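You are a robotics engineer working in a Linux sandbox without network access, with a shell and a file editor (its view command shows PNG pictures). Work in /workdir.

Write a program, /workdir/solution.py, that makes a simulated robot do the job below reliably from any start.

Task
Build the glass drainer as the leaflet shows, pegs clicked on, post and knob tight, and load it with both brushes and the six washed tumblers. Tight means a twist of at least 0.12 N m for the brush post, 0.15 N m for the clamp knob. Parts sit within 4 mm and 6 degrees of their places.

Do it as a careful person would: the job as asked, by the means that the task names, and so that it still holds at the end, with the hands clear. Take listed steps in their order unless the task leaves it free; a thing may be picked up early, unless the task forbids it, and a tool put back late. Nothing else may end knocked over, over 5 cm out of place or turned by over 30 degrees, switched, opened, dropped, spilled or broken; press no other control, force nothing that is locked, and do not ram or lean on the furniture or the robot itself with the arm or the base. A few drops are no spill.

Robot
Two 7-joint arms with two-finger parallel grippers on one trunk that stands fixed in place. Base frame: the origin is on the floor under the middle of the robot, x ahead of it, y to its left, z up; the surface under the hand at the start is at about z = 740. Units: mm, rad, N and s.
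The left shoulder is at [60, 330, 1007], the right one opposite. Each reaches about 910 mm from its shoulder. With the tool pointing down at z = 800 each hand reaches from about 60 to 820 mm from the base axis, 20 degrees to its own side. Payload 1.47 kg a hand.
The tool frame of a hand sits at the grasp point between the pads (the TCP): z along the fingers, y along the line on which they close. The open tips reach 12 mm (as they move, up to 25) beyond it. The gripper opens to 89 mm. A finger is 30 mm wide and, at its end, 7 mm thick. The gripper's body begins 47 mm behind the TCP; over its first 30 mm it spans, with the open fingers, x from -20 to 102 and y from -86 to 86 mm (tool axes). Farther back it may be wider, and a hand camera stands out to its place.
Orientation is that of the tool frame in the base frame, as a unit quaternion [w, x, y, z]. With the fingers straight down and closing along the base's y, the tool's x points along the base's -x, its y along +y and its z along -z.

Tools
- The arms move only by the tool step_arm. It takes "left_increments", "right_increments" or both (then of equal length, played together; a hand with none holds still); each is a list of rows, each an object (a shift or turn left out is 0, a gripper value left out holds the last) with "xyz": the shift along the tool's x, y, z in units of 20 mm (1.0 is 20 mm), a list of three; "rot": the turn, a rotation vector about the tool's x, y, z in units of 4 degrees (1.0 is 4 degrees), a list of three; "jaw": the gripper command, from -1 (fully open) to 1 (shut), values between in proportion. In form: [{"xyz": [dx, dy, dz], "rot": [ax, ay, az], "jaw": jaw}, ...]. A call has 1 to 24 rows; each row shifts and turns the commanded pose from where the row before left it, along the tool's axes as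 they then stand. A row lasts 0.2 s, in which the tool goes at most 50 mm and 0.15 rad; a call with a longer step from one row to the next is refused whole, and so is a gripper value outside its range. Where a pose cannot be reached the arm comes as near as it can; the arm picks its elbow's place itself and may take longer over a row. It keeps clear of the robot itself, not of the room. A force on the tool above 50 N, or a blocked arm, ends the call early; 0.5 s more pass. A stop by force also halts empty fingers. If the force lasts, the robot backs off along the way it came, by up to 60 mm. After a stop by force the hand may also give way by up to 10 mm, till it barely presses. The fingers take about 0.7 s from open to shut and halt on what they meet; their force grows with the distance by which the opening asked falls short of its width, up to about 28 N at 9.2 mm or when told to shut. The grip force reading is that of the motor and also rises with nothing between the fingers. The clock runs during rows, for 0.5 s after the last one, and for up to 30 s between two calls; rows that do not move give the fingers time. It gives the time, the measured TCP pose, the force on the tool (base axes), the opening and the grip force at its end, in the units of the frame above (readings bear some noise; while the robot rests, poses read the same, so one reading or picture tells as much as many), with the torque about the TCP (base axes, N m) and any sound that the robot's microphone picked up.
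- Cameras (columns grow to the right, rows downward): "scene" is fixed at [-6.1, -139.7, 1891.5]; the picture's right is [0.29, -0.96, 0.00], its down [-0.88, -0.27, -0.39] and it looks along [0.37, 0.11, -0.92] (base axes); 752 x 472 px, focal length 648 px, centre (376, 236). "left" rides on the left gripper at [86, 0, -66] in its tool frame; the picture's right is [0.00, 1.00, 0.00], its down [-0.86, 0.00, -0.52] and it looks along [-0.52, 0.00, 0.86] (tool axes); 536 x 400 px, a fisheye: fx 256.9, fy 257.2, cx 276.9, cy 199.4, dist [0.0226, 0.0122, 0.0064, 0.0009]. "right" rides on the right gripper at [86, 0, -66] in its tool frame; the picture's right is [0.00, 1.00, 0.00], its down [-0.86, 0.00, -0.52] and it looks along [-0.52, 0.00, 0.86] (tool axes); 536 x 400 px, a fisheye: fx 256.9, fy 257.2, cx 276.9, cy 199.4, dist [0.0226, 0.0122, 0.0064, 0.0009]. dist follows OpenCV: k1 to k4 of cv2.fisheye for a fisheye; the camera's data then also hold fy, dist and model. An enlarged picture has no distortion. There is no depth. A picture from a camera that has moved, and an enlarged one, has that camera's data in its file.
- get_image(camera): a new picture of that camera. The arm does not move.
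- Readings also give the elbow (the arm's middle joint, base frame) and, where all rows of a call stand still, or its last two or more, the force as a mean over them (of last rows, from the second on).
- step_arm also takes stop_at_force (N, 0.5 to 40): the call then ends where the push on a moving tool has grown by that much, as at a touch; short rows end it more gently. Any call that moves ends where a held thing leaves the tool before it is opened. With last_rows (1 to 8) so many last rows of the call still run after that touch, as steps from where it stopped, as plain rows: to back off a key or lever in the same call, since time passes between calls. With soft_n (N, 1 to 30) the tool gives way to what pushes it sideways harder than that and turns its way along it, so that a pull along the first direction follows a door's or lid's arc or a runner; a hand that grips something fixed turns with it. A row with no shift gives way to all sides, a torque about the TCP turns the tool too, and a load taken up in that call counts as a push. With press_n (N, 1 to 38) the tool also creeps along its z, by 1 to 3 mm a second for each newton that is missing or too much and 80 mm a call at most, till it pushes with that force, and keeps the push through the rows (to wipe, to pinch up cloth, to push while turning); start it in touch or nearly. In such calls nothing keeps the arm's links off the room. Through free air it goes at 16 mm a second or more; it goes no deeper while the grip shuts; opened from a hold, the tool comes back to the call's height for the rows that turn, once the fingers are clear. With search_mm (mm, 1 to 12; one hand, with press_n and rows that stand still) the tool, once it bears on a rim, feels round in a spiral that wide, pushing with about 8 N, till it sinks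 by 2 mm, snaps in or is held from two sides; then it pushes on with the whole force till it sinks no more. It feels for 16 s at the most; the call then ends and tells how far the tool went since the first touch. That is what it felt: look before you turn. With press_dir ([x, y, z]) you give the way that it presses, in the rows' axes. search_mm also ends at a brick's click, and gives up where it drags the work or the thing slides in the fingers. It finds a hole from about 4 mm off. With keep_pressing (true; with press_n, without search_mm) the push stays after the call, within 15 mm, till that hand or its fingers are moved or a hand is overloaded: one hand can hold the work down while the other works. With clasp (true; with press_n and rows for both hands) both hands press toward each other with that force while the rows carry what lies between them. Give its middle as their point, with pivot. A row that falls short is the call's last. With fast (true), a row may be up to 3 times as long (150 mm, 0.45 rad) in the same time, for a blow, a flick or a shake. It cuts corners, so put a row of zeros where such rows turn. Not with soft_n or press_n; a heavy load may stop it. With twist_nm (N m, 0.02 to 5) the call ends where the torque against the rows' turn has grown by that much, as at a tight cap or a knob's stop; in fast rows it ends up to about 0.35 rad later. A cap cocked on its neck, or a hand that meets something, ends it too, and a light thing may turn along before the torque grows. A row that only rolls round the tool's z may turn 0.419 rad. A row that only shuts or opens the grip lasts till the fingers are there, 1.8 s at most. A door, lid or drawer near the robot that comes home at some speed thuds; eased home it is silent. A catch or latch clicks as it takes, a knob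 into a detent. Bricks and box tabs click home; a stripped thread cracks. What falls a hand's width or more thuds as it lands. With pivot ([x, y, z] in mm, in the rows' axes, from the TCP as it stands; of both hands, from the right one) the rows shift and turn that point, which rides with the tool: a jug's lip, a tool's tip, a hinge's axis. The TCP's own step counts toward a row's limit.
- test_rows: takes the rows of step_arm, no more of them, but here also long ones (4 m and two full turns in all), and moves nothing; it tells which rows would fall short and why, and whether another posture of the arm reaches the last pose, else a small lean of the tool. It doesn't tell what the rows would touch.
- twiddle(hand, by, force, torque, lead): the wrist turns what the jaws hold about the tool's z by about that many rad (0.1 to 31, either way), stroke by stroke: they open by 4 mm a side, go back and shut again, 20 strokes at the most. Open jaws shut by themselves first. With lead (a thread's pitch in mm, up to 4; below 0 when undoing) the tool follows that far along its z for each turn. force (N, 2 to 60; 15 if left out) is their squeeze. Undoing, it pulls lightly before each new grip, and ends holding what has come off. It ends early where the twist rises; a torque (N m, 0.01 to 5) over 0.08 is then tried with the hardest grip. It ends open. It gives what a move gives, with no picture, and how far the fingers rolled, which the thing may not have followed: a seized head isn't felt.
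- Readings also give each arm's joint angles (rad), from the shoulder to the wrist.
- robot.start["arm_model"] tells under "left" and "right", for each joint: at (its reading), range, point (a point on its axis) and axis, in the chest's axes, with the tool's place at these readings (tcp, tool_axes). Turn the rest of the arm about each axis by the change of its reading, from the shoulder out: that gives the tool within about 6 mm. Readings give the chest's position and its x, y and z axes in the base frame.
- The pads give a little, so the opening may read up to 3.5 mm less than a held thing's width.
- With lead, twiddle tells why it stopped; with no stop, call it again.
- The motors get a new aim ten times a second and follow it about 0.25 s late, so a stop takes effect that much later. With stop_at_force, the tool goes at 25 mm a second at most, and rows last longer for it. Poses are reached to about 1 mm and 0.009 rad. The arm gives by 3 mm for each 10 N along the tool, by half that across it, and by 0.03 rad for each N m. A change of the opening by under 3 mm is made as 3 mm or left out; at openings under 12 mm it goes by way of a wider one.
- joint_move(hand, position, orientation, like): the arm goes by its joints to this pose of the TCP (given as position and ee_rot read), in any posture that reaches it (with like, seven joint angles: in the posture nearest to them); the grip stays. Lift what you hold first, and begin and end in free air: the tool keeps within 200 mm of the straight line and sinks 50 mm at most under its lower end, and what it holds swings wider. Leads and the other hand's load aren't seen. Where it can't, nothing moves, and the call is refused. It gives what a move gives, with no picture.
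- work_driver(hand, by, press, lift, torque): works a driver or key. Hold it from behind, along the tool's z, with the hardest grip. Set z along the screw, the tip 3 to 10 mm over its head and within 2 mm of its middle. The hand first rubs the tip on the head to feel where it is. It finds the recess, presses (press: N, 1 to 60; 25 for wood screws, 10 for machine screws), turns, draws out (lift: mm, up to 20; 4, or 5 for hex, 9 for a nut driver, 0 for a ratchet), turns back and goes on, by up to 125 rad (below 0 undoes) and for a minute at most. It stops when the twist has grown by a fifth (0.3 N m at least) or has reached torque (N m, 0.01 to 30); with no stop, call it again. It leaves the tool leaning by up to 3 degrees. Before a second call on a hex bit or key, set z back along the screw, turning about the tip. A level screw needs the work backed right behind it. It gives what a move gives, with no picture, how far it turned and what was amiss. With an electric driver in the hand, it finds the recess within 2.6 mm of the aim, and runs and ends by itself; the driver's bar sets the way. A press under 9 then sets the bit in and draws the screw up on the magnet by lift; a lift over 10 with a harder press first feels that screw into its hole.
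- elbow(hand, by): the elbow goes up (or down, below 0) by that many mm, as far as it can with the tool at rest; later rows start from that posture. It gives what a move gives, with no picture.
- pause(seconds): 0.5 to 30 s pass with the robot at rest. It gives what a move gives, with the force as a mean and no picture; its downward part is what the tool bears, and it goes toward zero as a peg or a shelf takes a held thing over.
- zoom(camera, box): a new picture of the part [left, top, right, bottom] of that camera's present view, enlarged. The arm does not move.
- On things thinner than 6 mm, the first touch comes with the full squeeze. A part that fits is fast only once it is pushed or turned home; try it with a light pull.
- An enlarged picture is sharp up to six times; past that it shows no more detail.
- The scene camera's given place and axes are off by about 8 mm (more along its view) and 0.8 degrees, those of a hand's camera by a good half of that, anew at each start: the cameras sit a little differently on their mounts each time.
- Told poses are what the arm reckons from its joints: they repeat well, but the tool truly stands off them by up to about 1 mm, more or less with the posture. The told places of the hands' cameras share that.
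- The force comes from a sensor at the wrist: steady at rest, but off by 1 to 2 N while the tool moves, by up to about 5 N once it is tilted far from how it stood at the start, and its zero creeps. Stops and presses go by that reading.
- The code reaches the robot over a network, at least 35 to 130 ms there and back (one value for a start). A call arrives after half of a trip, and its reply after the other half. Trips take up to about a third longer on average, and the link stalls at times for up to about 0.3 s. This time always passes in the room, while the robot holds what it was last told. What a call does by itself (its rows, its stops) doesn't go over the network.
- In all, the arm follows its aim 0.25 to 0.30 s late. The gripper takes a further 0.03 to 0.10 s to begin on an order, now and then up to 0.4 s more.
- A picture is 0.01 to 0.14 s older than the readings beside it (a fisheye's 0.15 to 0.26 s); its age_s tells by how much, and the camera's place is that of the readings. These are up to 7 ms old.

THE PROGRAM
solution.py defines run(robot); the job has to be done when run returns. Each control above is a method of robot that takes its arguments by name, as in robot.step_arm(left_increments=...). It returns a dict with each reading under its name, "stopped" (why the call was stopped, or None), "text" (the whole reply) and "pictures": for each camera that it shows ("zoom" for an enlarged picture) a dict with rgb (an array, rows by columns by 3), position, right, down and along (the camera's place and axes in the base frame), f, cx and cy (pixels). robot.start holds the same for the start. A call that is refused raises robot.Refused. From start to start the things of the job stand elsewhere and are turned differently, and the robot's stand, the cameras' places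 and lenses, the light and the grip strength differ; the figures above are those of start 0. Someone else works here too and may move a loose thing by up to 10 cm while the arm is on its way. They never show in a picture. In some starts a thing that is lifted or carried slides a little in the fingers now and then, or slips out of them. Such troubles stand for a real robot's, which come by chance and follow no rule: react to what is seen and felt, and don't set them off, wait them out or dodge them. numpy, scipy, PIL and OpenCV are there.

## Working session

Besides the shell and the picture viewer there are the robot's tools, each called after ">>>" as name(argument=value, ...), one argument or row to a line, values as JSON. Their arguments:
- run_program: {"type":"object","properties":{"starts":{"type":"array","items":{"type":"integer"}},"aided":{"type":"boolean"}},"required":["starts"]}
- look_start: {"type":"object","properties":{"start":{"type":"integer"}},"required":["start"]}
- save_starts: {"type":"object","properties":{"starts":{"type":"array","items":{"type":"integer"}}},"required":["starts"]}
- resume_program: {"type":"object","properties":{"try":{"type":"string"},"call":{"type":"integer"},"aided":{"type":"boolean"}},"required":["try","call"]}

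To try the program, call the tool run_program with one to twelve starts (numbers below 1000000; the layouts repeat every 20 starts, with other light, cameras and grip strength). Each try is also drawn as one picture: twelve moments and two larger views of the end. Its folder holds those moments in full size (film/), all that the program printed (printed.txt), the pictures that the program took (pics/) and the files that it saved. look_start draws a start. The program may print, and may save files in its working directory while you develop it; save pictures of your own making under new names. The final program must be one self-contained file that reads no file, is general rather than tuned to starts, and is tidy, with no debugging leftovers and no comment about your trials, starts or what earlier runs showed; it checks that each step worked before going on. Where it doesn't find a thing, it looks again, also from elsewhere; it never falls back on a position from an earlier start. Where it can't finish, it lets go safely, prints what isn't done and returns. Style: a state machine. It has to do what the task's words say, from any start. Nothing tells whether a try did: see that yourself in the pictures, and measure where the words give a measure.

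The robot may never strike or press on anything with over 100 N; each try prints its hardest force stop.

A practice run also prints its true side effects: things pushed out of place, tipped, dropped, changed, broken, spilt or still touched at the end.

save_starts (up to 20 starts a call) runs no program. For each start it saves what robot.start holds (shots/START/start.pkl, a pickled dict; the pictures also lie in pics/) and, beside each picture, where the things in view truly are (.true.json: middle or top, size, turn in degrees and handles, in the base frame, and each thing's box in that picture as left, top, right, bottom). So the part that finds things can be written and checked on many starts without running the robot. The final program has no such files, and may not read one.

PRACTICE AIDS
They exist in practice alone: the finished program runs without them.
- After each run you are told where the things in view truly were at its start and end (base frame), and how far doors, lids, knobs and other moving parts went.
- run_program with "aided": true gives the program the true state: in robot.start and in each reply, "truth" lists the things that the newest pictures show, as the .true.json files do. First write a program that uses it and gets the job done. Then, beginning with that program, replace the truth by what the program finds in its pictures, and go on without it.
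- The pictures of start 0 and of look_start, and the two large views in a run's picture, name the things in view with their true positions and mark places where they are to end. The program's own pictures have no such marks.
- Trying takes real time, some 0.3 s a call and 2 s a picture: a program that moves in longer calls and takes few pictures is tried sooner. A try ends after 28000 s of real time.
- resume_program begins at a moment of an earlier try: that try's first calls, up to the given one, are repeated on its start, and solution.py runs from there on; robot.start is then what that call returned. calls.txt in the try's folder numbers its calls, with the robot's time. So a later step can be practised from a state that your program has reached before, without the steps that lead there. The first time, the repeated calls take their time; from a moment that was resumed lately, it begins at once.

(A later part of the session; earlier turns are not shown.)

```bash
cd /workdir; cat src/c_vision.py src/d_parts.py
```

```text
# --------------------------------------------------------------------------- pictures and outline fitting

BRIGHT = np.ones((1, 3)) / 3
DARK = -BRIGHT
DARK_OR_GREY = np.vstack([DARK, [1, 0, -0.72]])


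def tip_reach(opening):
    """How far the finger tips stand beyond the TCP; they move on links of 55 mm."""
    return np.sqrt(55.0 ** 2 - (opening / 2 - 9) ** 2) - 29.9


def hand_boxes(opening):
    """The hand as boxes in the tool frame: ranges of x, y and z."""
    half, tip = opening / 2, tip_reach(opening)
    knuckle = 52 + 0.78 * half
    finger = [((-16, 16), (half, half + 7), (tip - 40, tip)),
              ((-8, 8), (half, half + 14), (tip - 40, tip - 9)),
              ((-15, 15), (half + 1, half + 20), (tip - 50, tip - 35)),
              ((-10, 10), (half + 8, knuckle), (tip - 72, tip - 47)),
              ((-10, 10), (40, knuckle), (-88, tip - 62))]
    body = [((-24, 24), (-50, 50), (-75, -46)), ((-36, 36), (-50, 50), (-150, -75)), ((-46, 46), (-46, 46), (-200, -150)),
            ((-58, -30), (-22, 22), (-114, -76)), ((30, 80), (-6, 6), (-126, -80)), ((70, 108), (-13, 13), (-98, -60))]
    return np.array(finger + [(x, (-y[1], -y[0]), z) for x, y, z in finger] + body, float)


def box_points(box, spacing):
    """Points over the faces of a box."""
    steps = [np.linspace(low, high, 2 + int((high - low) / spacing)) for low, high in box]
    points = np.stack(np.meshgrid(*steps), -1).reshape(-1, 3)
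    return points[np.any((points == box[:, 0]) | (points == box[:, 1]), axis=1)]


def ramp(values, start, end):
    return np.clip((values - start) / (end - start), 0, 1).astype(np.float32)


def shades(rgb):
    """Warmth, greenness and lightness, all as logarithms so that the exposure drops out."""
    red, green, blue = np.moveaxis(np.log(rgb + 6), -1, 0)
    return red - blue, green - (red + blue) / 2, (red + green + blue) / 3


def camera_pose(data):
    u, _, v = np.linalg.svd(np.array([data["right"], data["down"], data["along"]], float).T)
    return Pose(data["position"], u @ v)


class Eye:
    """A hand camera: where it is told to sit on the hand, and where it has been found to sit."""

    def __init__(self, data, tool):
        self.told = self.mount = tool.inverse() @ camera_pose(data)
        self.table = None

    def learn_table(self, picture):
        """The table is the bluest large area; its colour gives this camera's cast."""
        warm, green, _ = shades(picture.rgb[picture.rgb.mean(2) > 45])
        middle = np.percentile(warm, 10)
        for _ in range(3):
            near = np.abs(warm - middle) < 0.08
            middle = np.median(warm[near])
        self.table = middle, np.median(green[near])

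    def corrected(self, x):
        return Pose(self.told.p + x[:3], self.told.R @ turn(x[3:6] * DEG))


class Picture:
    def __init__(self, data, eye, position, opening):
        self.rgb = cv2.GaussianBlur(np.asarray(data["rgb"], np.float32), (0, 0), 0.9)
        self.size = np.array(self.rgb.shape[1::-1])
        self.focal = np.array([data["f"], data.get("fy", data["f"])])
        self.centre = np.array([data["cx"], data["cy"]]) - 0.5
        self.bend = np.r_[1, data["dist"]][::-1] if data.get("model") == "fisheye" else None
        self.eye, self.opening = eye, opening
        self.tool = Pose(position, camera_pose(data).R @ eye.told.R.T)

    @property
    def camera(self):
        return self.tool @ self.eye.mount

    def project(self, q):
        """Pixels of points in the camera's frame."""
        if self.bend is None:
            return self.centre + self.focal * q[..., :2] / np.maximum(q[..., 2:], 1e-3)
        aside = np.hypot(q[..., :1], q[..., 1:2]) + 1e-9
        angle = np.arctan2(aside, q[..., 2:])
        return self.centre + self.focal * q[..., :2] * (angle / aside * np.polyval(self.bend, angle ** 2))

    def pixels(self, points):
        return self.project(self.camera.inverse()(points))

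    def rays(self, pixels):
        q = (np.asarray(pixels, float) - self.centre) / self.focal
        if self.bend is not None:
            angle = bent = np.linalg.norm(q, axis=-1, keepdims=True)
            for _ in range(6):
                angle = bent / np.polyval(self.bend, angle ** 2)
            q = unit(q) * np.tan(np.minimum(angle, 1.55))
        return unit(np.concatenate([q, np.ones_like(q[..., :1])], -1)) @ self.camera.R.T

    def ground(self, pixels, z):
        """Where the pixels' rays meet the level z."""
        rays, eye = self.rays(pixels), self.camera.p
        return eye + rays * (z - eye[2]) / np.minimum(rays[..., 2:], -1e-3)

    def inside(self, pixels, border=0.0):
        return np.all((pixels >= border) & (pixels <= self.size - 1 - border), axis=-1)

    @cached_property
    def hidden(self):
        """Where the own hand or the lens's border hides the scene."""
        mask = np.zeros(self.rgb.shape[:2], np.uint8)
        for box in hand_boxes(self.opening)[:11]:
            pixels = self.project(self.eye.mount.inverse()(box_points(box, 12)))
            cv2.fillConvexPoly(mask, cv2.convexHull(np.clip(pixels, -3000, 3000).astype(np.int32)), 1)
        if self.bend is not None:
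            rows, columns = np.indices(mask.shape)
            mask |= np.hypot(columns - self.centre[0], rows - self.centre[1]) > 268
        return cv2.dilate(mask, np.ones((7, 7), np.uint8)).astype(np.float32)

    def hide(self, points):
        """Leaves out what lies within the outline of these points."""
        points = self.camera.inverse()(points.reshape(-1, 3))
        pixels = self.project(points[points[:, 2] > 0])
        if len(pixels):
            cv2.fillConvexPoly(self.hidden, cv2.convexHull(np.clip(pixels, -3000, 3000).astype(np.int32)), 1)

    @cached_property
    def colours(self):
        """For each kind of surface, how much each pixel looks like it."""
        warm, green, light = shades(self.rgb)
        warm, green = warm - self.eye.table[0], green - self.eye.table[1]
        table = ramp(warm, 0.1, 0.05) * (1 - self.hidden)
        usual = (table * light).sum() / table.sum() if table.sum() > 500 else np.log(85.0)
        nearby = [cv2.blur(image, (91, 91)) for image in (table * (light - usual), table)]
        light = light - usual - nearby[0] / (nearby[1] + 0.02)
        thing, grey = ramp(warm, 0.06, 0.16), ramp(warm, 0.8, 0.6) * ramp(green, 0.2, 0.1)
        return {"table": table,
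                "any": thing,
                "black": thing * grey * ramp(light, -0.1, -0.3),
                "dull": thing * grey * ramp(light, 0.3, 0.15),
                "white": ramp(warm, 0.2, 0.3) * grey * ramp(light, 0.2, 0.35),
                "orange": ramp(warm, 0.8, 1.1) * ramp(green, -0.35, -0.22),
                "wood": ramp(warm, 0.6, 0.8) * ramp(green, -0.35, -0.22),
                "red": ramp(warm, 0.6, 0.9) * ramp(green, -0.22, -0.35),
                "green": thing * ramp(green, 0.1, 0.25),
                "clear": ramp(warm, 0.04, 0.1) * grey * ramp(light, -0.35, -0.2) * ramp(light, 0.55, 0.4)}

    def edges(self, pixels, normals, reach, tint):
        """Along each normal: offset and strength of the best step from a tinted inside to the outside."""
        steps = np.arange(-reach - 1, reach + 1.01, 0.5)
        colours = sample(self.rgb, pixels[:, None] + normals[:, None] * steps[:, None])
        change, steps = colours[:, :-2] - colours[:, 2:], steps[1:-1]
        strength = edge_strength(change, tint)
        peak = np.zeros_like(strength, bool)
        peak[:, 1:-1] = (strength[:, 1:-1] >= strength[:, :-2]) & (strength[:, 1:-1] > strength[:, 2:])
        best = np.argmax((peak * strength * np.exp(-0.5 * (steps / reach) ** 2))[:, 1:-1], axis=1) + 1
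        rows = np.arange(len(best))
        before, at, after = (strength[rows, best + i] for i in (-1, 0, 1))
        offsets = steps[best] + 0.25 * np.clip((before - after) / np.minimum(before - 2 * at + after, -1e-6), -1, 1)
        return offsets, at * peak[rows, best]


def copy_of(picture):
    """The same picture with a mask of its own."""
    twin = copy.copy(picture)
    twin.hidden = picture.hidden.copy()
    return twin


def edge_strength(change, tint):
    return np.linalg.norm(change, axis=-1) / 2 if tint is None else (change @ tint.T).max(-1, initial=0)


def sample(image, pixels):
    if not pixels.size:
        return np.zeros(pixels.shape[:-1] + image.shape[2:])
    grid = np.clip(pixels, -5, 5000).astype(np.float32).reshape(len(pixels), -1, 2)
    values = cv2.remap(image, grid, None, cv2.INTER_LINEAR, borderMode=cv2.BORDER_REPLICATE)
    return values.reshape(pixels.shape[:-1] + image.shape[2:])


def segments(*parts):
    """Points and tangents on straight edges, each given as start, end and number of points."""
    points = [np.add(a, np.outer((np.arange(n) + 0.5) / n, np.subtract(b, a))) for a, b, n in parts]
    tangents = [np.tile(unit(np.subtract(b, a)), (n, 1)) for a, b, n in parts]
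    return np.vstack(points), np.vstack(tangents)


def rectangle(length, width, z, spacing):
    corners = np.array([[1, 1, 0], [-1, 1, 0], [-1, -1, 0], [1, -1, 0]]) * [length / 2, width / 2, 0] + z * Z
    sides = zip(corners, np.roll(corners, -1, axis=0))
    return segments(*[(a + 2 * unit(b - a), b - 2 * unit(b - a), int(norm(b - a) / spacing)) for a, b in sides])


def circle(centre, radius, count=36):
    """Anticlockwise seen from above; a radius below 0 gives the edge of a hole."""
    angles = 2 * np.pi * (np.arange(count) + 0.5) / count
    spokes = np.outer(np.cos(angles), X) + np.outer(np.sin(angles), Y)
    return centre + abs(radius) * spokes, np.sign(radius) * spokes[:, [1, 0, 2]] * [-1, 1, 0]


def joined(*outlines):
    return tuple(np.concatenate(part) for part in zip(*outlines))


def finger_outline(opening):
    points, tangents = segments(((7.4, 13.9, -25), (7.4, 13.9, -11), 5), ((15.6, 6.9, -10), (15.6, 6.9, -4), 4),
                                ((13.6, 6.2, 0), (13.6, 2.8, 0), 5), ((10, 0, -1), (-10, 0, -1), 8),
                                ((-15, 0, -6), (-15, 0, -32), 10))
    points = points + [0, opening / 2, tip_reach(opening)]
    return joined((points, tangents), (points * [1, -1, 1], tangents * [-1, 1, -1]))


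class Sight:
    """One thing in one picture.

    place(x) gives the thing's pose in the camera's frame for the unknowns x; outline(eye) gives the points and
    tangents of its edges as seen from eye, in its own frame, with the thing on the left of each tangent.
    """

    def __init__(self, picture, place, outline, tint, hidden=None):
        self.picture, self.place, self.outline, self.tint, self.hidden = picture, place, outline, tint, hidden

    def trace(self, x, border):
        """The outline's points that are in view, with their pixels and outward normals."""
        pose = self.place(x)
        points, tangents = self.outline(pose.inverse().p)
        pixels = self.picture.project(pose(points))
        along = unit(self.picture.project(pose(points + 0.01 * tangents)) - pixels)
        seen = self.picture.inside(pixels, border) & (pose(points)[:, 2] > 10)
        if self.hidden is not None:
            seen &= sample(self.hidden, pixels) < 0.01
        return points[seen], pixels[seen], np.c_[-along[:, 1], along[:, 0]][seen]

    def contrast(self, x, shifts):
        """How much edge lies under the outline when the thing is shifted (camera's axes)."""
        points, _, normals = self.trace(x, 4)
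        pixels = self.picture.project(self.place(x)(points) + shifts[:, None])
        change = sample(self.picture.rgb, pixels - normals) - sample(self.picture.rgb, pixels + normals)
        return np.minimum(edge_strength(change, self.tint), 10).sum(1)

    def match(self, x, reach):
        """Looks for the edges near x; returns their weights and a function for the misses (px) at any x."""
        points, pixels, normals = self.trace(x, reach + 2)
        if not len(points):
            return np.zeros(0), lambda x: np.zeros(0)
        offsets, strength = self.picture.edges(pixels, normals, reach, self.tint)
        found = (pixels * normals).sum(1) + offsets
        weights = np.clip((strength - 1) / 3, 0, 1)
        return weights, lambda x: (self.picture.project(self.place(x)(points)) * normals).sum(1) - found

    def support(self, x, within=1.2):
        """The share of the outline that lies on an edge."""
        weights, misses = self.match(x, 2 * within)
        return float(np.mean((weights > 0.25) & (np.abs(misses(x)) < within))) if len(weights) > 5 else 0.0


def fit(x, sights, reaches, spread, expected=None):
    """Moves the unknowns x until the outlines lie on edges; spread tells how far each may be from expected."""
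    x = np.array(x, float)
    expected = x.copy() if expected is None else np.asarray(expected, float)
    stiffness = (1.5 / np.asarray(spread, float)) ** 2 * np.ones(len(x))
    for reach in reaches:
        weights, functions = zip(*[sight.match(x, reach) for sight in sights])
        weights = np.concatenate(weights)
        misses = [np.concatenate([function(x + step) for function in functions])
                  for step in np.vstack([np.zeros(len(x)), 1e-3 * np.eye(len(x))])]
        J, step = (np.array(misses[1:]) - misses[0]).T / 1e-3, np.zeros(len(x))
        for scale in np.geomspace(reach, max(0.5, reach / 6), 8):
            weighted = J.T * weights / (1 + ((misses[0] + J @ step) / scale) ** 2)
            step = -np.linalg.solve(weighted @ J + np.diag(stiffness), weighted @ misses[0] + stiffness * (x - expected))
        x += step
    return x


# --------------------------------------------------------------------------- shapes and parts

FLOOR = 10.8
STUDS = np.array([[-123.8 + 81.4 * i, side * 43.0, FLOOR] for side in (1, -1) for i in range(3)])
RINGS = np.array([[124.7, side * 54.3, FLOOR] for side in (1, -1)])
THREAD = np.array([124.7, 0, FLOOR])


class Solid:
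    """A solid of revolution about z, given by (radius, height) from the bottom up."""

    MARGIN = 130

    def __init__(self, *profile):
        self.profile = np.array(profile, float)
        self.radii, self.heights = self.profile.T + [[0], [1e-6]] * np.arange(len(profile))
        self.reach = np.hypot(self.radii.max(), np.abs(self.heights).max())
        self.length = self.heights[-1]

    def radius(self, height):
        return np.interp(height, self.heights, self.radii, left=0, right=0)

    @cached_property
    def distances(self):
        """Signed distances over radius and height, every half millimetre."""
        radius, height = np.meshgrid(np.arange(0, self.radii.max() + self.MARGIN, 0.5),
                                     np.arange(-self.MARGIN, self.length + self.MARGIN, 0.5), indexing="ij")
        inside = radius < self.radius(height)
        return (ndimage.distance_transform_edt(~inside) - ndimage.distance_transform_edt(inside)) / 2

    def distance(self, points):
        cells = np.hypot(points[..., 0], points[..., 1]), points[..., 2] + self.MARGIN
        return self.distances[tuple(np.clip(2 * cell + 0.5, 0, size - 1).astype(int)
                                    for cell, size in zip(cells, self.distances.shape))]

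    @cached_property
    def skin(self):
        heights = np.unique(np.r_[self.heights, np.arange(self.heights[0], self.length, 12.0)])
        return np.vstack([circle(height * Z, self.radius(height), 12)[0] for height in heights])

    def outline(self, eye):
        """The rims and flanks that graze the sight lines from the eye."""
        parts = []
        for radius, height in self.profile:
            points, tangents = circle(height * Z, radius, int(np.clip(2 * radius, 12, 40)))
            parts.append((points, tangents * np.sign(eye[2] - height)))
        out, away = unit(flat(eye)), max(norm(flat(eye)), 1e-6)
        for (r0, h0), (r1, h1) in zip(self.profile, self.profile[1:]):
            cosine = (r0 + (r1 - r0) * (eye[2] - h0) / (h1 - h0)) / away if h1 - h0 > 3 else 1
            for sense in (1, -1) if abs(cosine) < 1 else ():
                spoke = cosine * out + sense * np.sqrt(1 - cosine ** 2) * np.cross(Z, out)
                ends = [r0 * spoke + h0 * Z, r1 * spoke + h1 * Z][::sense]
                parts.append(segments((*ends, 1 + int((h1 - h0) / 4))))
        points, tangents = joined(*parts)
        probes = points[:, None] + unit(points - eye)[:, None] * np.sinh(np.linspace(-5, 5, 90))[:, None] * 1.5
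        buried = np.hypot(probes[..., 0], probes[..., 1]) < self.radius(probes[..., 2]) - 0.05
        return points[~buried.any(1)], tangents[~buried.any(1)]

    def lying(self, first, second):
        """How it rests on a level top when these two points of its profile bear."""
        (r0, h0), (r1, h1) = self.profile[[first, second]]
        dip = np.arctan2(r0 - r1, h1 - h0)
        return Pose((r0 * np.cos(dip) + h0 * np.sin(dip)) * Z, turn((np.pi / 2 + dip) * Y))


class Slab:
    """A box with its length along x; holes are given by x and radius."""

    def __init__(self, length, width, bottom, top, holes=()):
        self.middle = (bottom + top) / 2 * Z
        self.half = np.array([length, width, top - bottom]) / 2
        self.reach, self.length, self.holes = norm(self.middle + self.half), top, holes

    def distance(self, points):
        return box_distance(points, self.middle, self.half)

    @cached_property
    def skin(self):
        return box_points(np.c_[self.middle - self.half, self.middle + self.half], 12)

    def outline(self, eye):
        """Seen from above: of each side the top edge, or the bottom edge where that side faces the eye."""
        points, tangents = rectangle(*2 * self.half[:2], self.length, 6)
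        facing = ((eye - points) * np.cross(tangents, Z)).sum(1) > 0
        points[facing] -= 2 * self.half[2] * Z
        parts = [(points, tangents)]
        for x, radius in self.holes:
            centre = x * X + self.length * Z
            points, tangents = circle(centre, -radius, 24)
            near = (points - centre) @ unit(flat(eye - centre)) > 0.3 * radius
            parts.append((points[near], tangents[near]))
        return joined(*parts)


def box_distance(points, middle, half):
    beyond = np.abs(points - middle) - half
    return np.linalg.norm(np.maximum(beyond, 0), axis=-1) + np.minimum(beyond.max(-1), 0)


class TrayShape(Slab):
    """Its x points to the brush end."""

    def covers(self, points):
        return np.all(np.abs(points[..., :2]) < self.half[:2], axis=-1)

    def distance(self, points):
        outer = super().distance(points)
        hollow = box_distance(points, (FLOOR + 50) * Z, [self.half[0] - 8, self.half[1] - 8, 50])
        studs = box_distance(points[..., None, :], np.vstack([STUDS, THREAD]), [4, 4, 13]).min(-1)
        return np.minimum(np.maximum(outer, -hollow), studs)

    def outline(self, eye):
        points, tangents = rectangle(*2 * self.half[:2], self.length, 9)
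        far = ((eye - points) * np.cross(tangents, Z)).sum(1) < 0
        return points[far], tangents[far]


class Tent:
    """The leaflet: its bottom edge runs along x, and it leans back toward y."""

    FRONT, RIDGE, BACK = np.array([[0, -97.5, 0], [0, 47.5, 260], [0, 97.5, 0]])
    HALF = 210 * X
    reach, length = 370.0, 260.0
    skin = np.linspace(np.linspace(FRONT - HALF, FRONT + HALF, 12), np.linspace(RIDGE - HALF, RIDGE + HALF, 12), 8)

    def distance(self, points):
        front = (points - self.RIDGE) @ unit(np.cross(X, self.RIDGE - self.FRONT))
        back = (points - self.RIDGE) @ unit(np.cross(self.RIDGE - self.BACK, X))
        return np.max([front, back, np.abs(points[..., 0]) - self.HALF[0], points[..., 2] - self.length], axis=0)

    def outline(self, eye):
        left, right, rise = self.FRONT - self.HALF, self.FRONT + self.HALF, (self.RIDGE - self.FRONT) / 2
        return segments((left + rise, left, 10), (left, right, 30), (right, right + rise, 10))


class Grip:
    """The fingers across a part's axis, pitched from straight down that axis, with the tips bite mm past it."""

    def __init__(self, width, height, bite, pitch):
        R = downward(0, pitch)
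        self.width, self.bite, self.pitch = width, bite, pitch
        self.pose = Pose(height * Z + (bite - tip_reach(width)) * R[:, 2], R)


def both_ways(degrees):
    return sorted({sign * angle * DEG for angle in degrees for sign in (1, -1)}, key=abs)


def grips(width, low, bite, *degrees):
    """Grips that leave the part free below the height low."""
    return [Grip(width, low + bite * max(np.cos(pitch), 0) + 15 * abs(np.sin(pitch)), bite, pitch)
            for pitch in both_ways(degrees)]


class Kind:
    """A kind of thing.

    It is found by its colour (on the painted part of its shape) and by edges of its tint, in one of its rests.
    It is fitted with the tool pitched by tilt at most, and stands up by itself when let go at up to lean.
    """

    def __init__(self, name, shape, colour, tint, painted=None, rests=(), grips=(), tilt=0, lean=0):
        self.name, self.shape, self.colour, self.tint, self.painted = name, shape, colour, tint, painted or shape
        self.rests, self.grips, self.tilt, self.lean = [Pose(), *rests], grips, tilt * DEG, lean * DEG
        self.spins = [Pose(R=turn(angle * DEG * Z)) for angle in range(0, 360, 15 if isinstance(shape, Solid) else 180)]


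HANDLE = ((4.4, 66), (10.7, 75), (10.7, 84), (15.4, 84), (15.4, 86.7), (8.7, 86.7), (8.7, 120), (7, 121.2))
PEG_SHAPE = Solid((20.9, 0), (20.9, 3), (6.8, 14), (6.8, 54), (4.8, 57))
POST_SHAPE = Solid((13.8, 0), (13.8, 3), (10, 11), (10, 104.7), (3.9, 104.7), (3.9, 123.8))
BRUSH_SHAPE = Solid((10.4, 0), (10.4, 44.7), (2, 44.7), (2, 66), *HANDLE)
TUMBLER_SHAPE = Solid((29.4, 0), (23.6, 80.5), (22, 82))

TRAY = Kind("tray", TrayShape(339.6, 183.7, 0, 18), "white", BRIGHT)
LEAFLET = Kind("leaflet", Tent(), "any", BRIGHT, painted=Slab(420, 195, -2, 2))
BLOCK = Kind("block", Slab(175.5, 52, 0, 40), "wood", None)
RAIL = Kind("rail", Slab(12, 50, -13, 0), "wood", None)
PEG = Kind("peg", PEG_SHAPE, "black", DARK_OR_GREY, rests=[PEG_SHAPE.lying(1, 3)], tilt=26, lean=23,
           grips=grips(13.8, 17, 7, 0, 12, 25, 70, 78, 85, 95, 105)
           + [Grip(41.8, 1.5, 10, pitch) for pitch in both_ways((120, 135, 150, 165))])
CUP = Kind("cup", Solid((20.9, 0), (20.9, 22)), "orange", None, grips=grips(41.7, 10, 12, 0, 15, 30, 45), tilt=46)
POST = Kind("post", POST_SHAPE, "any", None, rests=[POST_SHAPE.lying(1, 3)],
            grips=grips(19.6, 75, 15, 0, 15, 30, 60, 75))
PLATE = Kind("plate", Slab(147.5, 37.5, 0, 6.5, ((-54, 12), (54, 12))), "dull", DARK_OR_GREY, rests=[Pose(13 * Z)],
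             grips=grips(38, -4, 8, 0, 12, 24, 36), tilt=37)
KNOB = Kind("knob", Solid((15, 0), (15.8, 1), (15.8, 16.2), (12.9, 18.6)), "black", DARK_OR_GREY,
            grips=grips(32, 4, 12, 0, 15, 30, 45))
BRUSH = Kind("brush", BRUSH_SHAPE, "red", None, painted=Solid(*HANDLE), rests=[BRUSH_SHAPE.lying(0, 6)],
             grips=grips(17.4, 92, 15, 0, 15, 30, 45, 60, 75), tilt=76)
GREEN, CLEAR = (Kind(colour + " tumbler", TUMBLER_SHAPE, colour, None, rests=[TUMBLER_SHAPE.lying(0, 1)],
                     grips=grips(50.5, 55, 15, 0, 15, 30, 45, 60), tilt=61) for colour in ("green", "clear"))
```

```bash
cd /workdir; cat src/e_finding.py src/f_calibration.py src/g_scene.py
```

```text
# --------------------------------------------------------------------------- finding things

class Thing:
    def __init__(self, kind, pose, score=0.0, support=0.0):
        self.kind, self.pose, self.score, self.support = kind, pose, score, support

    @property
    def middle(self):
        return self.pose(self.kind.shape.length / 2 * Z)

    @property
    def upright(self):
        return self.pose.axis[2] > 0.9

    @property
    def skin(self):
        return self.pose(self.kind.shape.skin)

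    def distance(self, points):
        return self.kind.shape.distance((points - self.pose.p) @ self.pose.R)


ON_TOP = (20, 20, 0.01, 0.01, 0.01, 15)


def fit_pose(kind, pose, pictures, error=8.0, freedom=ON_TOP, frame=None):
    """Lays the outline on the pictures' edges, from a pose that is off by up to error (mm); gives pose and support.

    The thing is shifted along the frame's first two axes and turned about the third. The freedom tells how far it may
    go along and about each of the three (mm, degrees).
    """
    frame = frame or Pose(pose(kind.shape.length / 2 * Z))
    local = frame.inverse() @ pose

    def nudged(x):
        return frame @ Pose(x[:3], turn(x[3:] * DEG)) @ local

    sights, scales = [], []
    for picture in pictures:
        outline = kind.shape.outline(pose.inverse()(picture.camera.p))
        sight = Sight(picture, lambda x, camera=picture.camera.inverse(): camera @ nudged(x),
                      lambda eye, outline=outline: outline, kind.tint, picture.hidden)
        points = sight.trace(np.zeros(6), 4)[0]
        if len(points) > 10:
            sights.append(sight)
            scales.append(picture.focal[0] / np.linalg.norm(pose(points) - picture.camera.p, axis=1).min())
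    if not sights:
        return pose, 0.0
    span = np.linspace(-error, error, 2 * min(12, int(error * max(scales) / 1.3) + 1) + 1)
    shifts = np.stack(np.meshgrid(span, span, [0]), -1).reshape(-1, 3)
    lever = np.hypot(*local(kind.shape.skin).T[:2]).max()
    symmetric = isinstance(kind.shape, Solid) and abs(local.axis[2]) > 0.99
    angles = np.zeros(1) if symmetric else np.linspace(-error, error, len(span) // 2 | 1) / lever / DEG
    contrast = np.array([sum(scale ** 2 * sight.contrast(np.r_[np.zeros(5), angle], shifts @ frame.R.T @ sight.picture.camera.R)
                             for sight, scale in zip(sights, scales)) for angle in angles])
    contrast *= 1 - 0.05 * ((shifts ** 2).sum(1) + (angles[:, None] * DEG * lever) ** 2) / error ** 2
    angle, shift = np.unravel_index(contrast.argmax(), contrast.shape)
    x = fit(np.r_[shifts[shift], 0, 0, angles[angle]], sights, np.geomspace(max(3.0, 3 * max(scales)), 2.0, 4), freedom)
    supports = [sight.support(x, max(1.2, 0.8 * scale)) for sight, scale in zip(sights, scales)]
    return nudged(x), float(np.average(supports, weights=np.square(scales)))


def correlate(layers, stencils, yaws):
    """For each yaw: the sum over the layers of their correlation with the turned stencils."""
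    (rows, columns), size = layers[0].shape, len(stencils[0])
    shape, middle = [fft.next_fast_len(n + size, True) for n in (rows, columns)], size // 2
    spectra = fft.rfft2(np.float32(layers), shape)
    for yaw in yaws:
        turning = cv2.getRotationMatrix2D((middle, middle), yaw / DEG + 180, 1)
        turned = np.float32([cv2.warpAffine(stencil, turning, (size, size)) for stencil in stencils])
        yield fft.irfft2((spectra * fft.rfft2(turned, shape)).sum(0), shape)[middle:middle + rows, middle:middle + columns]


class Chart:
    """A grid over the table on which the pictures vote for colours, level by level."""

    LEVELS = 0, 5, 10, 15, 20, 30, 40, 50, 60, 75, 85, 100, 115

    def __init__(self, pictures, table, low, high, step):
        self.pictures, self.step, self.allowed = pictures, step, True
        self.cells = np.stack(np.meshgrid(np.arange(low[0], high[0], step), np.arange(low[1], high[1], step), [table],
                                          indexing="ij"), -1)[:, :, 0]
        self.views, self.tallies = {}, {}

    def view(self, height):
        if height not in self.views:
            self.views[height] = []
            for picture in self.pictures:
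                rays = self.cells + height * Z - picture.camera.p
                pixels = picture.project(rays @ picture.camera.R).astype(np.float32)
                nearness = 400 * rays[..., 2] / (rays ** 2).sum(-1)
                weight = picture.inside(pixels) * (1 - sample(picture.hidden, pixels)) * nearness ** 2
                self.views[height].append((picture, pixels, weight.astype(np.float32)))
        return self.views[height]

    def votes(self, colour, height):
        if (colour, height) not in self.tallies:
            view = self.view(height)
            total = sum(weight * sample(picture.colours[colour], pixels) for picture, pixels, weight in view)
            self.tallies[colour, height] = total / (sum(weight for _, _, weight in view) + 0.01)
        return self.tallies[colour, height] * self.allowed

    def stencils(self, kind, rest, skin):
        """For some levels: weights that count the colour inside the thing, and against it in a band around it."""
        low, high = skin[:, 2].min(), skin[:, 2].max()
        shares = (0.12, 0.37, 0.63, 0.88) if isinstance(kind.shape, Solid) else (0.3, 0.9)
        heights = sorted({min(self.LEVELS, key=lambda z: abs(low + share * (high - low) - z)) for share in shares})
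        count = int((np.hypot(*skin.T[:2]).max() + 14) / self.step)
        span = self.step * np.arange(-count, count + 1)
        points = np.stack(np.meshgrid(span, span, heights, indexing="ij"), -1)
        distance = kind.painted.distance((points - rest.p) @ rest.R)
        inside, band = ramp(distance, 1, -2), ramp(distance, 2, 5) * ramp(distance, 13, 9)
        return dict(zip(heights, np.moveaxis(inside / inside.sum() - 0.7 * band / band.sum(), -1, 0)))

    def candidates(self, kind, rest, count):
        """The best places for a thing that rests in this way."""
        skin = rest(kind.painted.skin)
        stencils = self.stencils(kind, rest, skin)
        whole = np.pi if isinstance(kind.painted, Slab) else 2 * np.pi * (rest.axis[2] < 0.99)
        yaws = np.linspace(0, whole, 1 + int(whole * np.hypot(*skin.T[:2]).max() / 12), endpoint=False)
        layers = [self.votes(kind.colour, height) for height in stencils]
        scores = np.array(list(correlate(layers, list(stencils.values()), yaws)))
        best = scores.max(0)
        peaks = np.argwhere((best == ndimage.maximum_filter(best, int(28 / self.step) | 1)) & (best > 0.15))
        return [Thing(kind, Pose(self.cells[i, j], turn(yaws[scores[:, i, j].argmax()] * Z)) @ rest, best[i, j])
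                for i, j in sorted(peaks, key=lambda cell: -best[tuple(cell)])[:count]]

    def table_border(self):
        """The corners of the table's outline, anticlockwise."""
        labels, _ = ndimage.label(ndimage.binary_opening(self.votes("table", 0) > 0.6, iterations=2))
        cells = np.argwhere((labels > 0) & (np.bincount(labels.ravel())[labels] > (80 / self.step) ** 2))
        return self.cells[tuple(cv2.convexHull(cells)[:, 0].T)]


# --------------------------------------------------------------------------- calibration

def finger_sight(picture, mount):
    outline = finger_outline(picture.opening)
    return Sight(picture, lambda x: mount(x).inverse(), lambda eye: outline, DARK)


def rough_mount(pictures):
    """The camera's shift on the hand that puts the fingers' outline on the most edges."""
    span = np.arange(-16, 16.1, 1.0)
    shifts = np.stack(np.meshgrid(span, span, 1.25 * span[::2], indexing="ij"), -1).reshape(-1, 3)
    score = np.zeros(len(shifts))
    for picture in pictures:
        told = picture.eye.told
        points, _, normals = finger_sight(picture, lambda x: told).trace(None, 0)
        pixels = picture.project(told.inverse()(points) - shifts[:, None])
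        shade = np.log(picture.rgb.mean(2) + 5)
        contrast = sample(shade, pixels + 3 * normals) - sample(shade, pixels - 3 * normals)
        score += np.clip(contrast, -0.6, 0.6).sum(1)
    return told.R @ shifts[np.argmax(score)]


def calibrate(pictures, tray):
    """Finds how one camera sits from its pictures of the fingers and the tray; returns the tray's pose and the fit."""
    eye = pictures[0].eye

    def tray_at(x):
        return Pose(tray.p + x[6:9], turn(x[9] * DEG * Z) @ tray.R)

    fingers = [finger_sight(picture, eye.corrected) for picture in pictures]
    rims = [Sight(picture, lambda x, tool=picture.tool: (tool @ eye.corrected(x)).inverse() @ tray_at(x),
                  TRAY.shape.outline, BRIGHT) for picture in pictures]
    spread = [8, 8, 8, 0.7, 0.7, 0.7, 30, 30, 30, 10]
    x = fit(np.r_[rough_mount(pictures), np.zeros(7)], fingers, (5, 3), [8, 8, 8] + [0.02] * 7)
    x = fit(x, rims, (24, 16, 10), [0.01] * 3 + [0.3] * 3 + spread[6:])
    x = fit(x, fingers + rims, (8, 5, 3, 2.5), spread, np.zeros(10))
    eye.mount = eye.corrected(x)
    return tray_at(x), min(np.mean([sight.support(x) for sight in sights]) for sights in (fingers, rims))


# --------------------------------------------------------------------------- what stands on the table

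TABLE_LOW, TABLE_HIGH = (130, -700), (1060, 700)
POST_SHOULDER = THREAD + 105.5 * Z
HOLES = [Pose([x, 0, PLATE.shape.length - 84]) for x, _ in PLATE.shape.holes]
ON_TRAY = (10, 10, 1, 0.01, 0.01, 5)


class Slot:
    """A place in the drainer. The part goes down into it by depth, and has found it once it is within catch."""

    def __init__(self, kind, place, depth, catch):
        self.kind, self.place, self.depth, self.catch, self.filled = kind, place, depth, catch, False


def leaflet_steps():
    """The slots in the tray's frame, in the order of the leaflet."""
    plate = Pose(POST_SHOULDER, turn(np.pi / 2 * Z))
    return ([Slot(PEG, Pose(stud), 12, 15) for stud in STUDS]
            + [Slot(CUP, Pose(ring), 4, 2.2) for ring in RINGS]
            + [Slot(POST, Pose(THREAD), 15, 10), Slot(PLATE, plate, 20, 6),
               Slot(KNOB, Pose(POST_SHOULDER + PLATE.shape.length * Z), 13, 11.2)]
            + [Slot(BRUSH, plate @ hole, 84, 8) for hole in HOLES]
            + [Slot(GREEN if stud[1] > 0 else CLEAR, Pose(stud), 57, 6) for stud in STUDS])


def half_turned(pose):
    return pose @ Pose(R=turn(np.pi * Z))


def ring_support(tray, pictures):
    outline = joined(*[circle(level(ring, 14), radius) for ring in RINGS for radius in (25.7, 22.7)])
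    return sum(Sight(picture, lambda x: picture.camera.inverse() @ tray, lambda eye: outline, None,
                     picture.hidden).support(None) for picture in pictures)


def stands_on(thing, other):
    return other.distance(level(thing.middle, other.pose.p[2]) + np.outer(np.arange(-20, 130, 4), Z)).min() < 3


def candidates_in(chart, wanted):
    things = [thing for kind, count in wanted.items() if count for rest in kind.rests
              for thing in chart.candidates(kind, rest, count + 3) if thing.score > 0.25]
    for thing in things:
        thing.pose, thing.support = fit_pose(thing.kind, thing.pose, chart.pictures, 12 if thing.kind is PLATE else 8)
    return things


def sift(candidates, wanted, known):
    """The best candidates that do not stand in one another; wanted gives the number for each kind."""
    found = []
    for thing in sorted(candidates, key=lambda thing: -thing.score * thing.support):
        if (thing.support > 0.3 and sum(other.kind is thing.kind for other in found) < wanted[thing.kind]
                and not any(stands_on(thing, other) or stands_on(other, thing) for other in known + found)):
            found.append(thing)
    return found


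class Scene:
    """What is known of the table, the drainer and the loose parts."""

    def __init__(self, table):
        self.table, self.border = table, None
        self.tray = self.leaflet = None
        self.blocks, self.rails, self.loose = [], [], []
        self.slots = leaflet_steps()

    def seat(self, slot):
        return self.tray.pose @ slot.place

    @property
    def fitted(self):
        return [Thing(slot.kind, self.seat(slot)) for slot in self.slots if slot.filled]

    @property
    def things(self):
        return [thing for thing in (self.tray, self.leaflet) if thing] + self.blocks + self.rails + self.loose + self.fitted

    def inset(self, points):
        """How far within the table's border the points lie."""
        inward = unit(np.cross(Z, np.roll(self.border, -1, axis=0) - self.border))
        return (points @ inward.T - (self.border * inward).sum(1)).min(-1)

    def ground(self, point):
        return self.table + FLOOR * (self.tray.kind.shape.covers(self.tray.pose.inverse()(point)))

    def settled(self, kind, pose):
        """The thing as it comes to rest on the table when it is let go in this pose."""
        side = bearing(pose.R[:, 0] if kind is PLATE else pose.axis)
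        return Thing(kind, Pose(level(pose.p, self.table), turn(side * Z)) @ kind.rests[0 if pose.axis[2] > 0.8 else -1])

    def spot_tray(self, pictures):
        found = Chart(pictures, self.table, TABLE_LOW, TABLE_HIGH, 8).candidates(TRAY, Pose(), 1)
        if not found:
            raise Setback("the tray is not in sight")
        return found[0].pose

    def adopt_tray(self, pose, pictures):
        """Takes the tray's pose, with its x toward the end that has the rings."""
        self.tray = Thing(TRAY, max(pose, half_turned(pose), key=lambda end: ring_support(end, pictures)))
        self.table = pose.p[2]

    def track_tray(self, pictures, errors=(3, 15)):
        """Brings the tray's pose up to date; tells whether it was seen near its last place."""
        for picture in pictures:
            for thing in self.fitted + self.loose:
                picture.hide(thing.skin)
        for error in errors:
            pose, support = fit_pose(TRAY, self.tray.pose.at_height(self.table), pictures, error, ON_TRAY)
            if support > 0.6:
                self.tray.pose = pose
                return True
        return False

    def refind_tray(self, pictures):
        if not self.track_tray([copy_of(picture) for picture in pictures]):
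            pose = self.spot_tray(pictures)
            self.tray.pose = max(pose, half_turned(pose), key=lambda end: end.R[:, 0] @ self.tray.pose.R[:, 0])
            if not self.track_tray([copy_of(picture) for picture in pictures], (20,)):
                raise Setback("the tray's outline is not to be made out")

    def find_leaflet(self, pictures):
        chart = Chart(pictures, self.table, TABLE_LOW, TABLE_HIGH, 8)
        self.border = chart.table_border()
        chart.allowed = (self.inset(chart.cells) > 0) & (self.tray.distance(chart.cells) > 10) & (chart.votes("table", 0) < 0.1)
        found = chart.candidates(LEAFLET, Pose(), 3)
        for thing in found:
            facing = thing.pose if thing.pose.R[:, 1] @ thing.pose.p > 0 else half_turned(thing.pose)
            thing.pose, thing.support = fit_pose(LEAFLET, facing, pictures, 20)
        if not any(thing.support > 0.4 for thing in found):
            raise Setback("the leaflet is not in sight")
        self.leaflet = max(found, key=lambda thing: thing.support)

    def open_ground(self, points):
        """Whether the points lie on the table and not under or behind the leaflet."""
        local = self.leaflet.pose.inverse()(points)
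        return (self.inset(points) > 0) & ((np.abs(local[..., 0]) > Tent.HALF[0]) | (local[..., 1] < Tent.FRONT[1]))

    def search(self, pictures, wanted, known, low=TABLE_LOW, high=TABLE_HIGH, step=4):
        """Finds loose things on the table and, if some are still missing, on the tray's floor."""
        for picture in pictures:
            picture.hide(self.leaflet.skin)
        found = []
        for rise in (0, FLOOR):
            chart = Chart(pictures, self.table + rise, low, high, step)
            chart.allowed = self.open_ground(chart.cells) & (self.ground(chart.cells) == self.table + rise)
            missing = {kind: count - sum(thing.kind is kind for thing in found) for kind, count in wanted.items()}
            candidates = candidates_in(chart, missing)
            blocks = sift([thing for thing in candidates if thing.kind is BLOCK], missing, known)
            posts = self.posts_in(blocks, pictures) if missing.get(POST) else []
            missing[POST] = missing.get(POST, 0) - len(posts)
            found += blocks + posts + sift([thing for thing in candidates if thing.kind is not BLOCK], missing,
                                           known + found + blocks)
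        return found

    @staticmethod
    def posts_in(blocks, pictures):
        fits = [fit_pose(POST, block.pose @ Pose([x, 0, 5.6]), pictures, 3) for block in blocks for x in (-60, 0, 60)]
        return [Thing(POST, pose, 1.0, support) for pose, support in sorted(fits, key=lambda fit: -fit[1])[:1]
                if support > 0.42]

    def take_stock(self, pictures):
        """Finds afresh all that is not yet in the drainer."""
        if not self.leaflet:
            self.find_leaflet(pictures)
        wanted = Counter(slot.kind for slot in self.slots if not slot.filled)
        found = self.search(pictures, {BLOCK: 1, **wanted}, self.fitted)
        self.blocks = [thing for thing in found if thing.kind is BLOCK] or self.blocks
        self.loose = [thing for thing in found if thing.kind is not BLOCK]
        for thing in self.loose:
            self.note_rails(thing)

    def note_rails(self, thing):
        if thing.kind is PLATE and thing.pose.p[2] > self.ground(thing.pose.p) + 6:
            self.rails = [Thing(RAIL, thing.pose @ Pose(x * X)) for x in (-27.5, 27.5)]

    def note_plate(self, pose):
        """The brushes go where the plate's holes really are."""
        place = self.tray.pose.inverse() @ pose
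        for slot, hole in zip([slot for slot in self.slots if slot.kind is BRUSH], HOLES):
            slot.place = place @ hole
```

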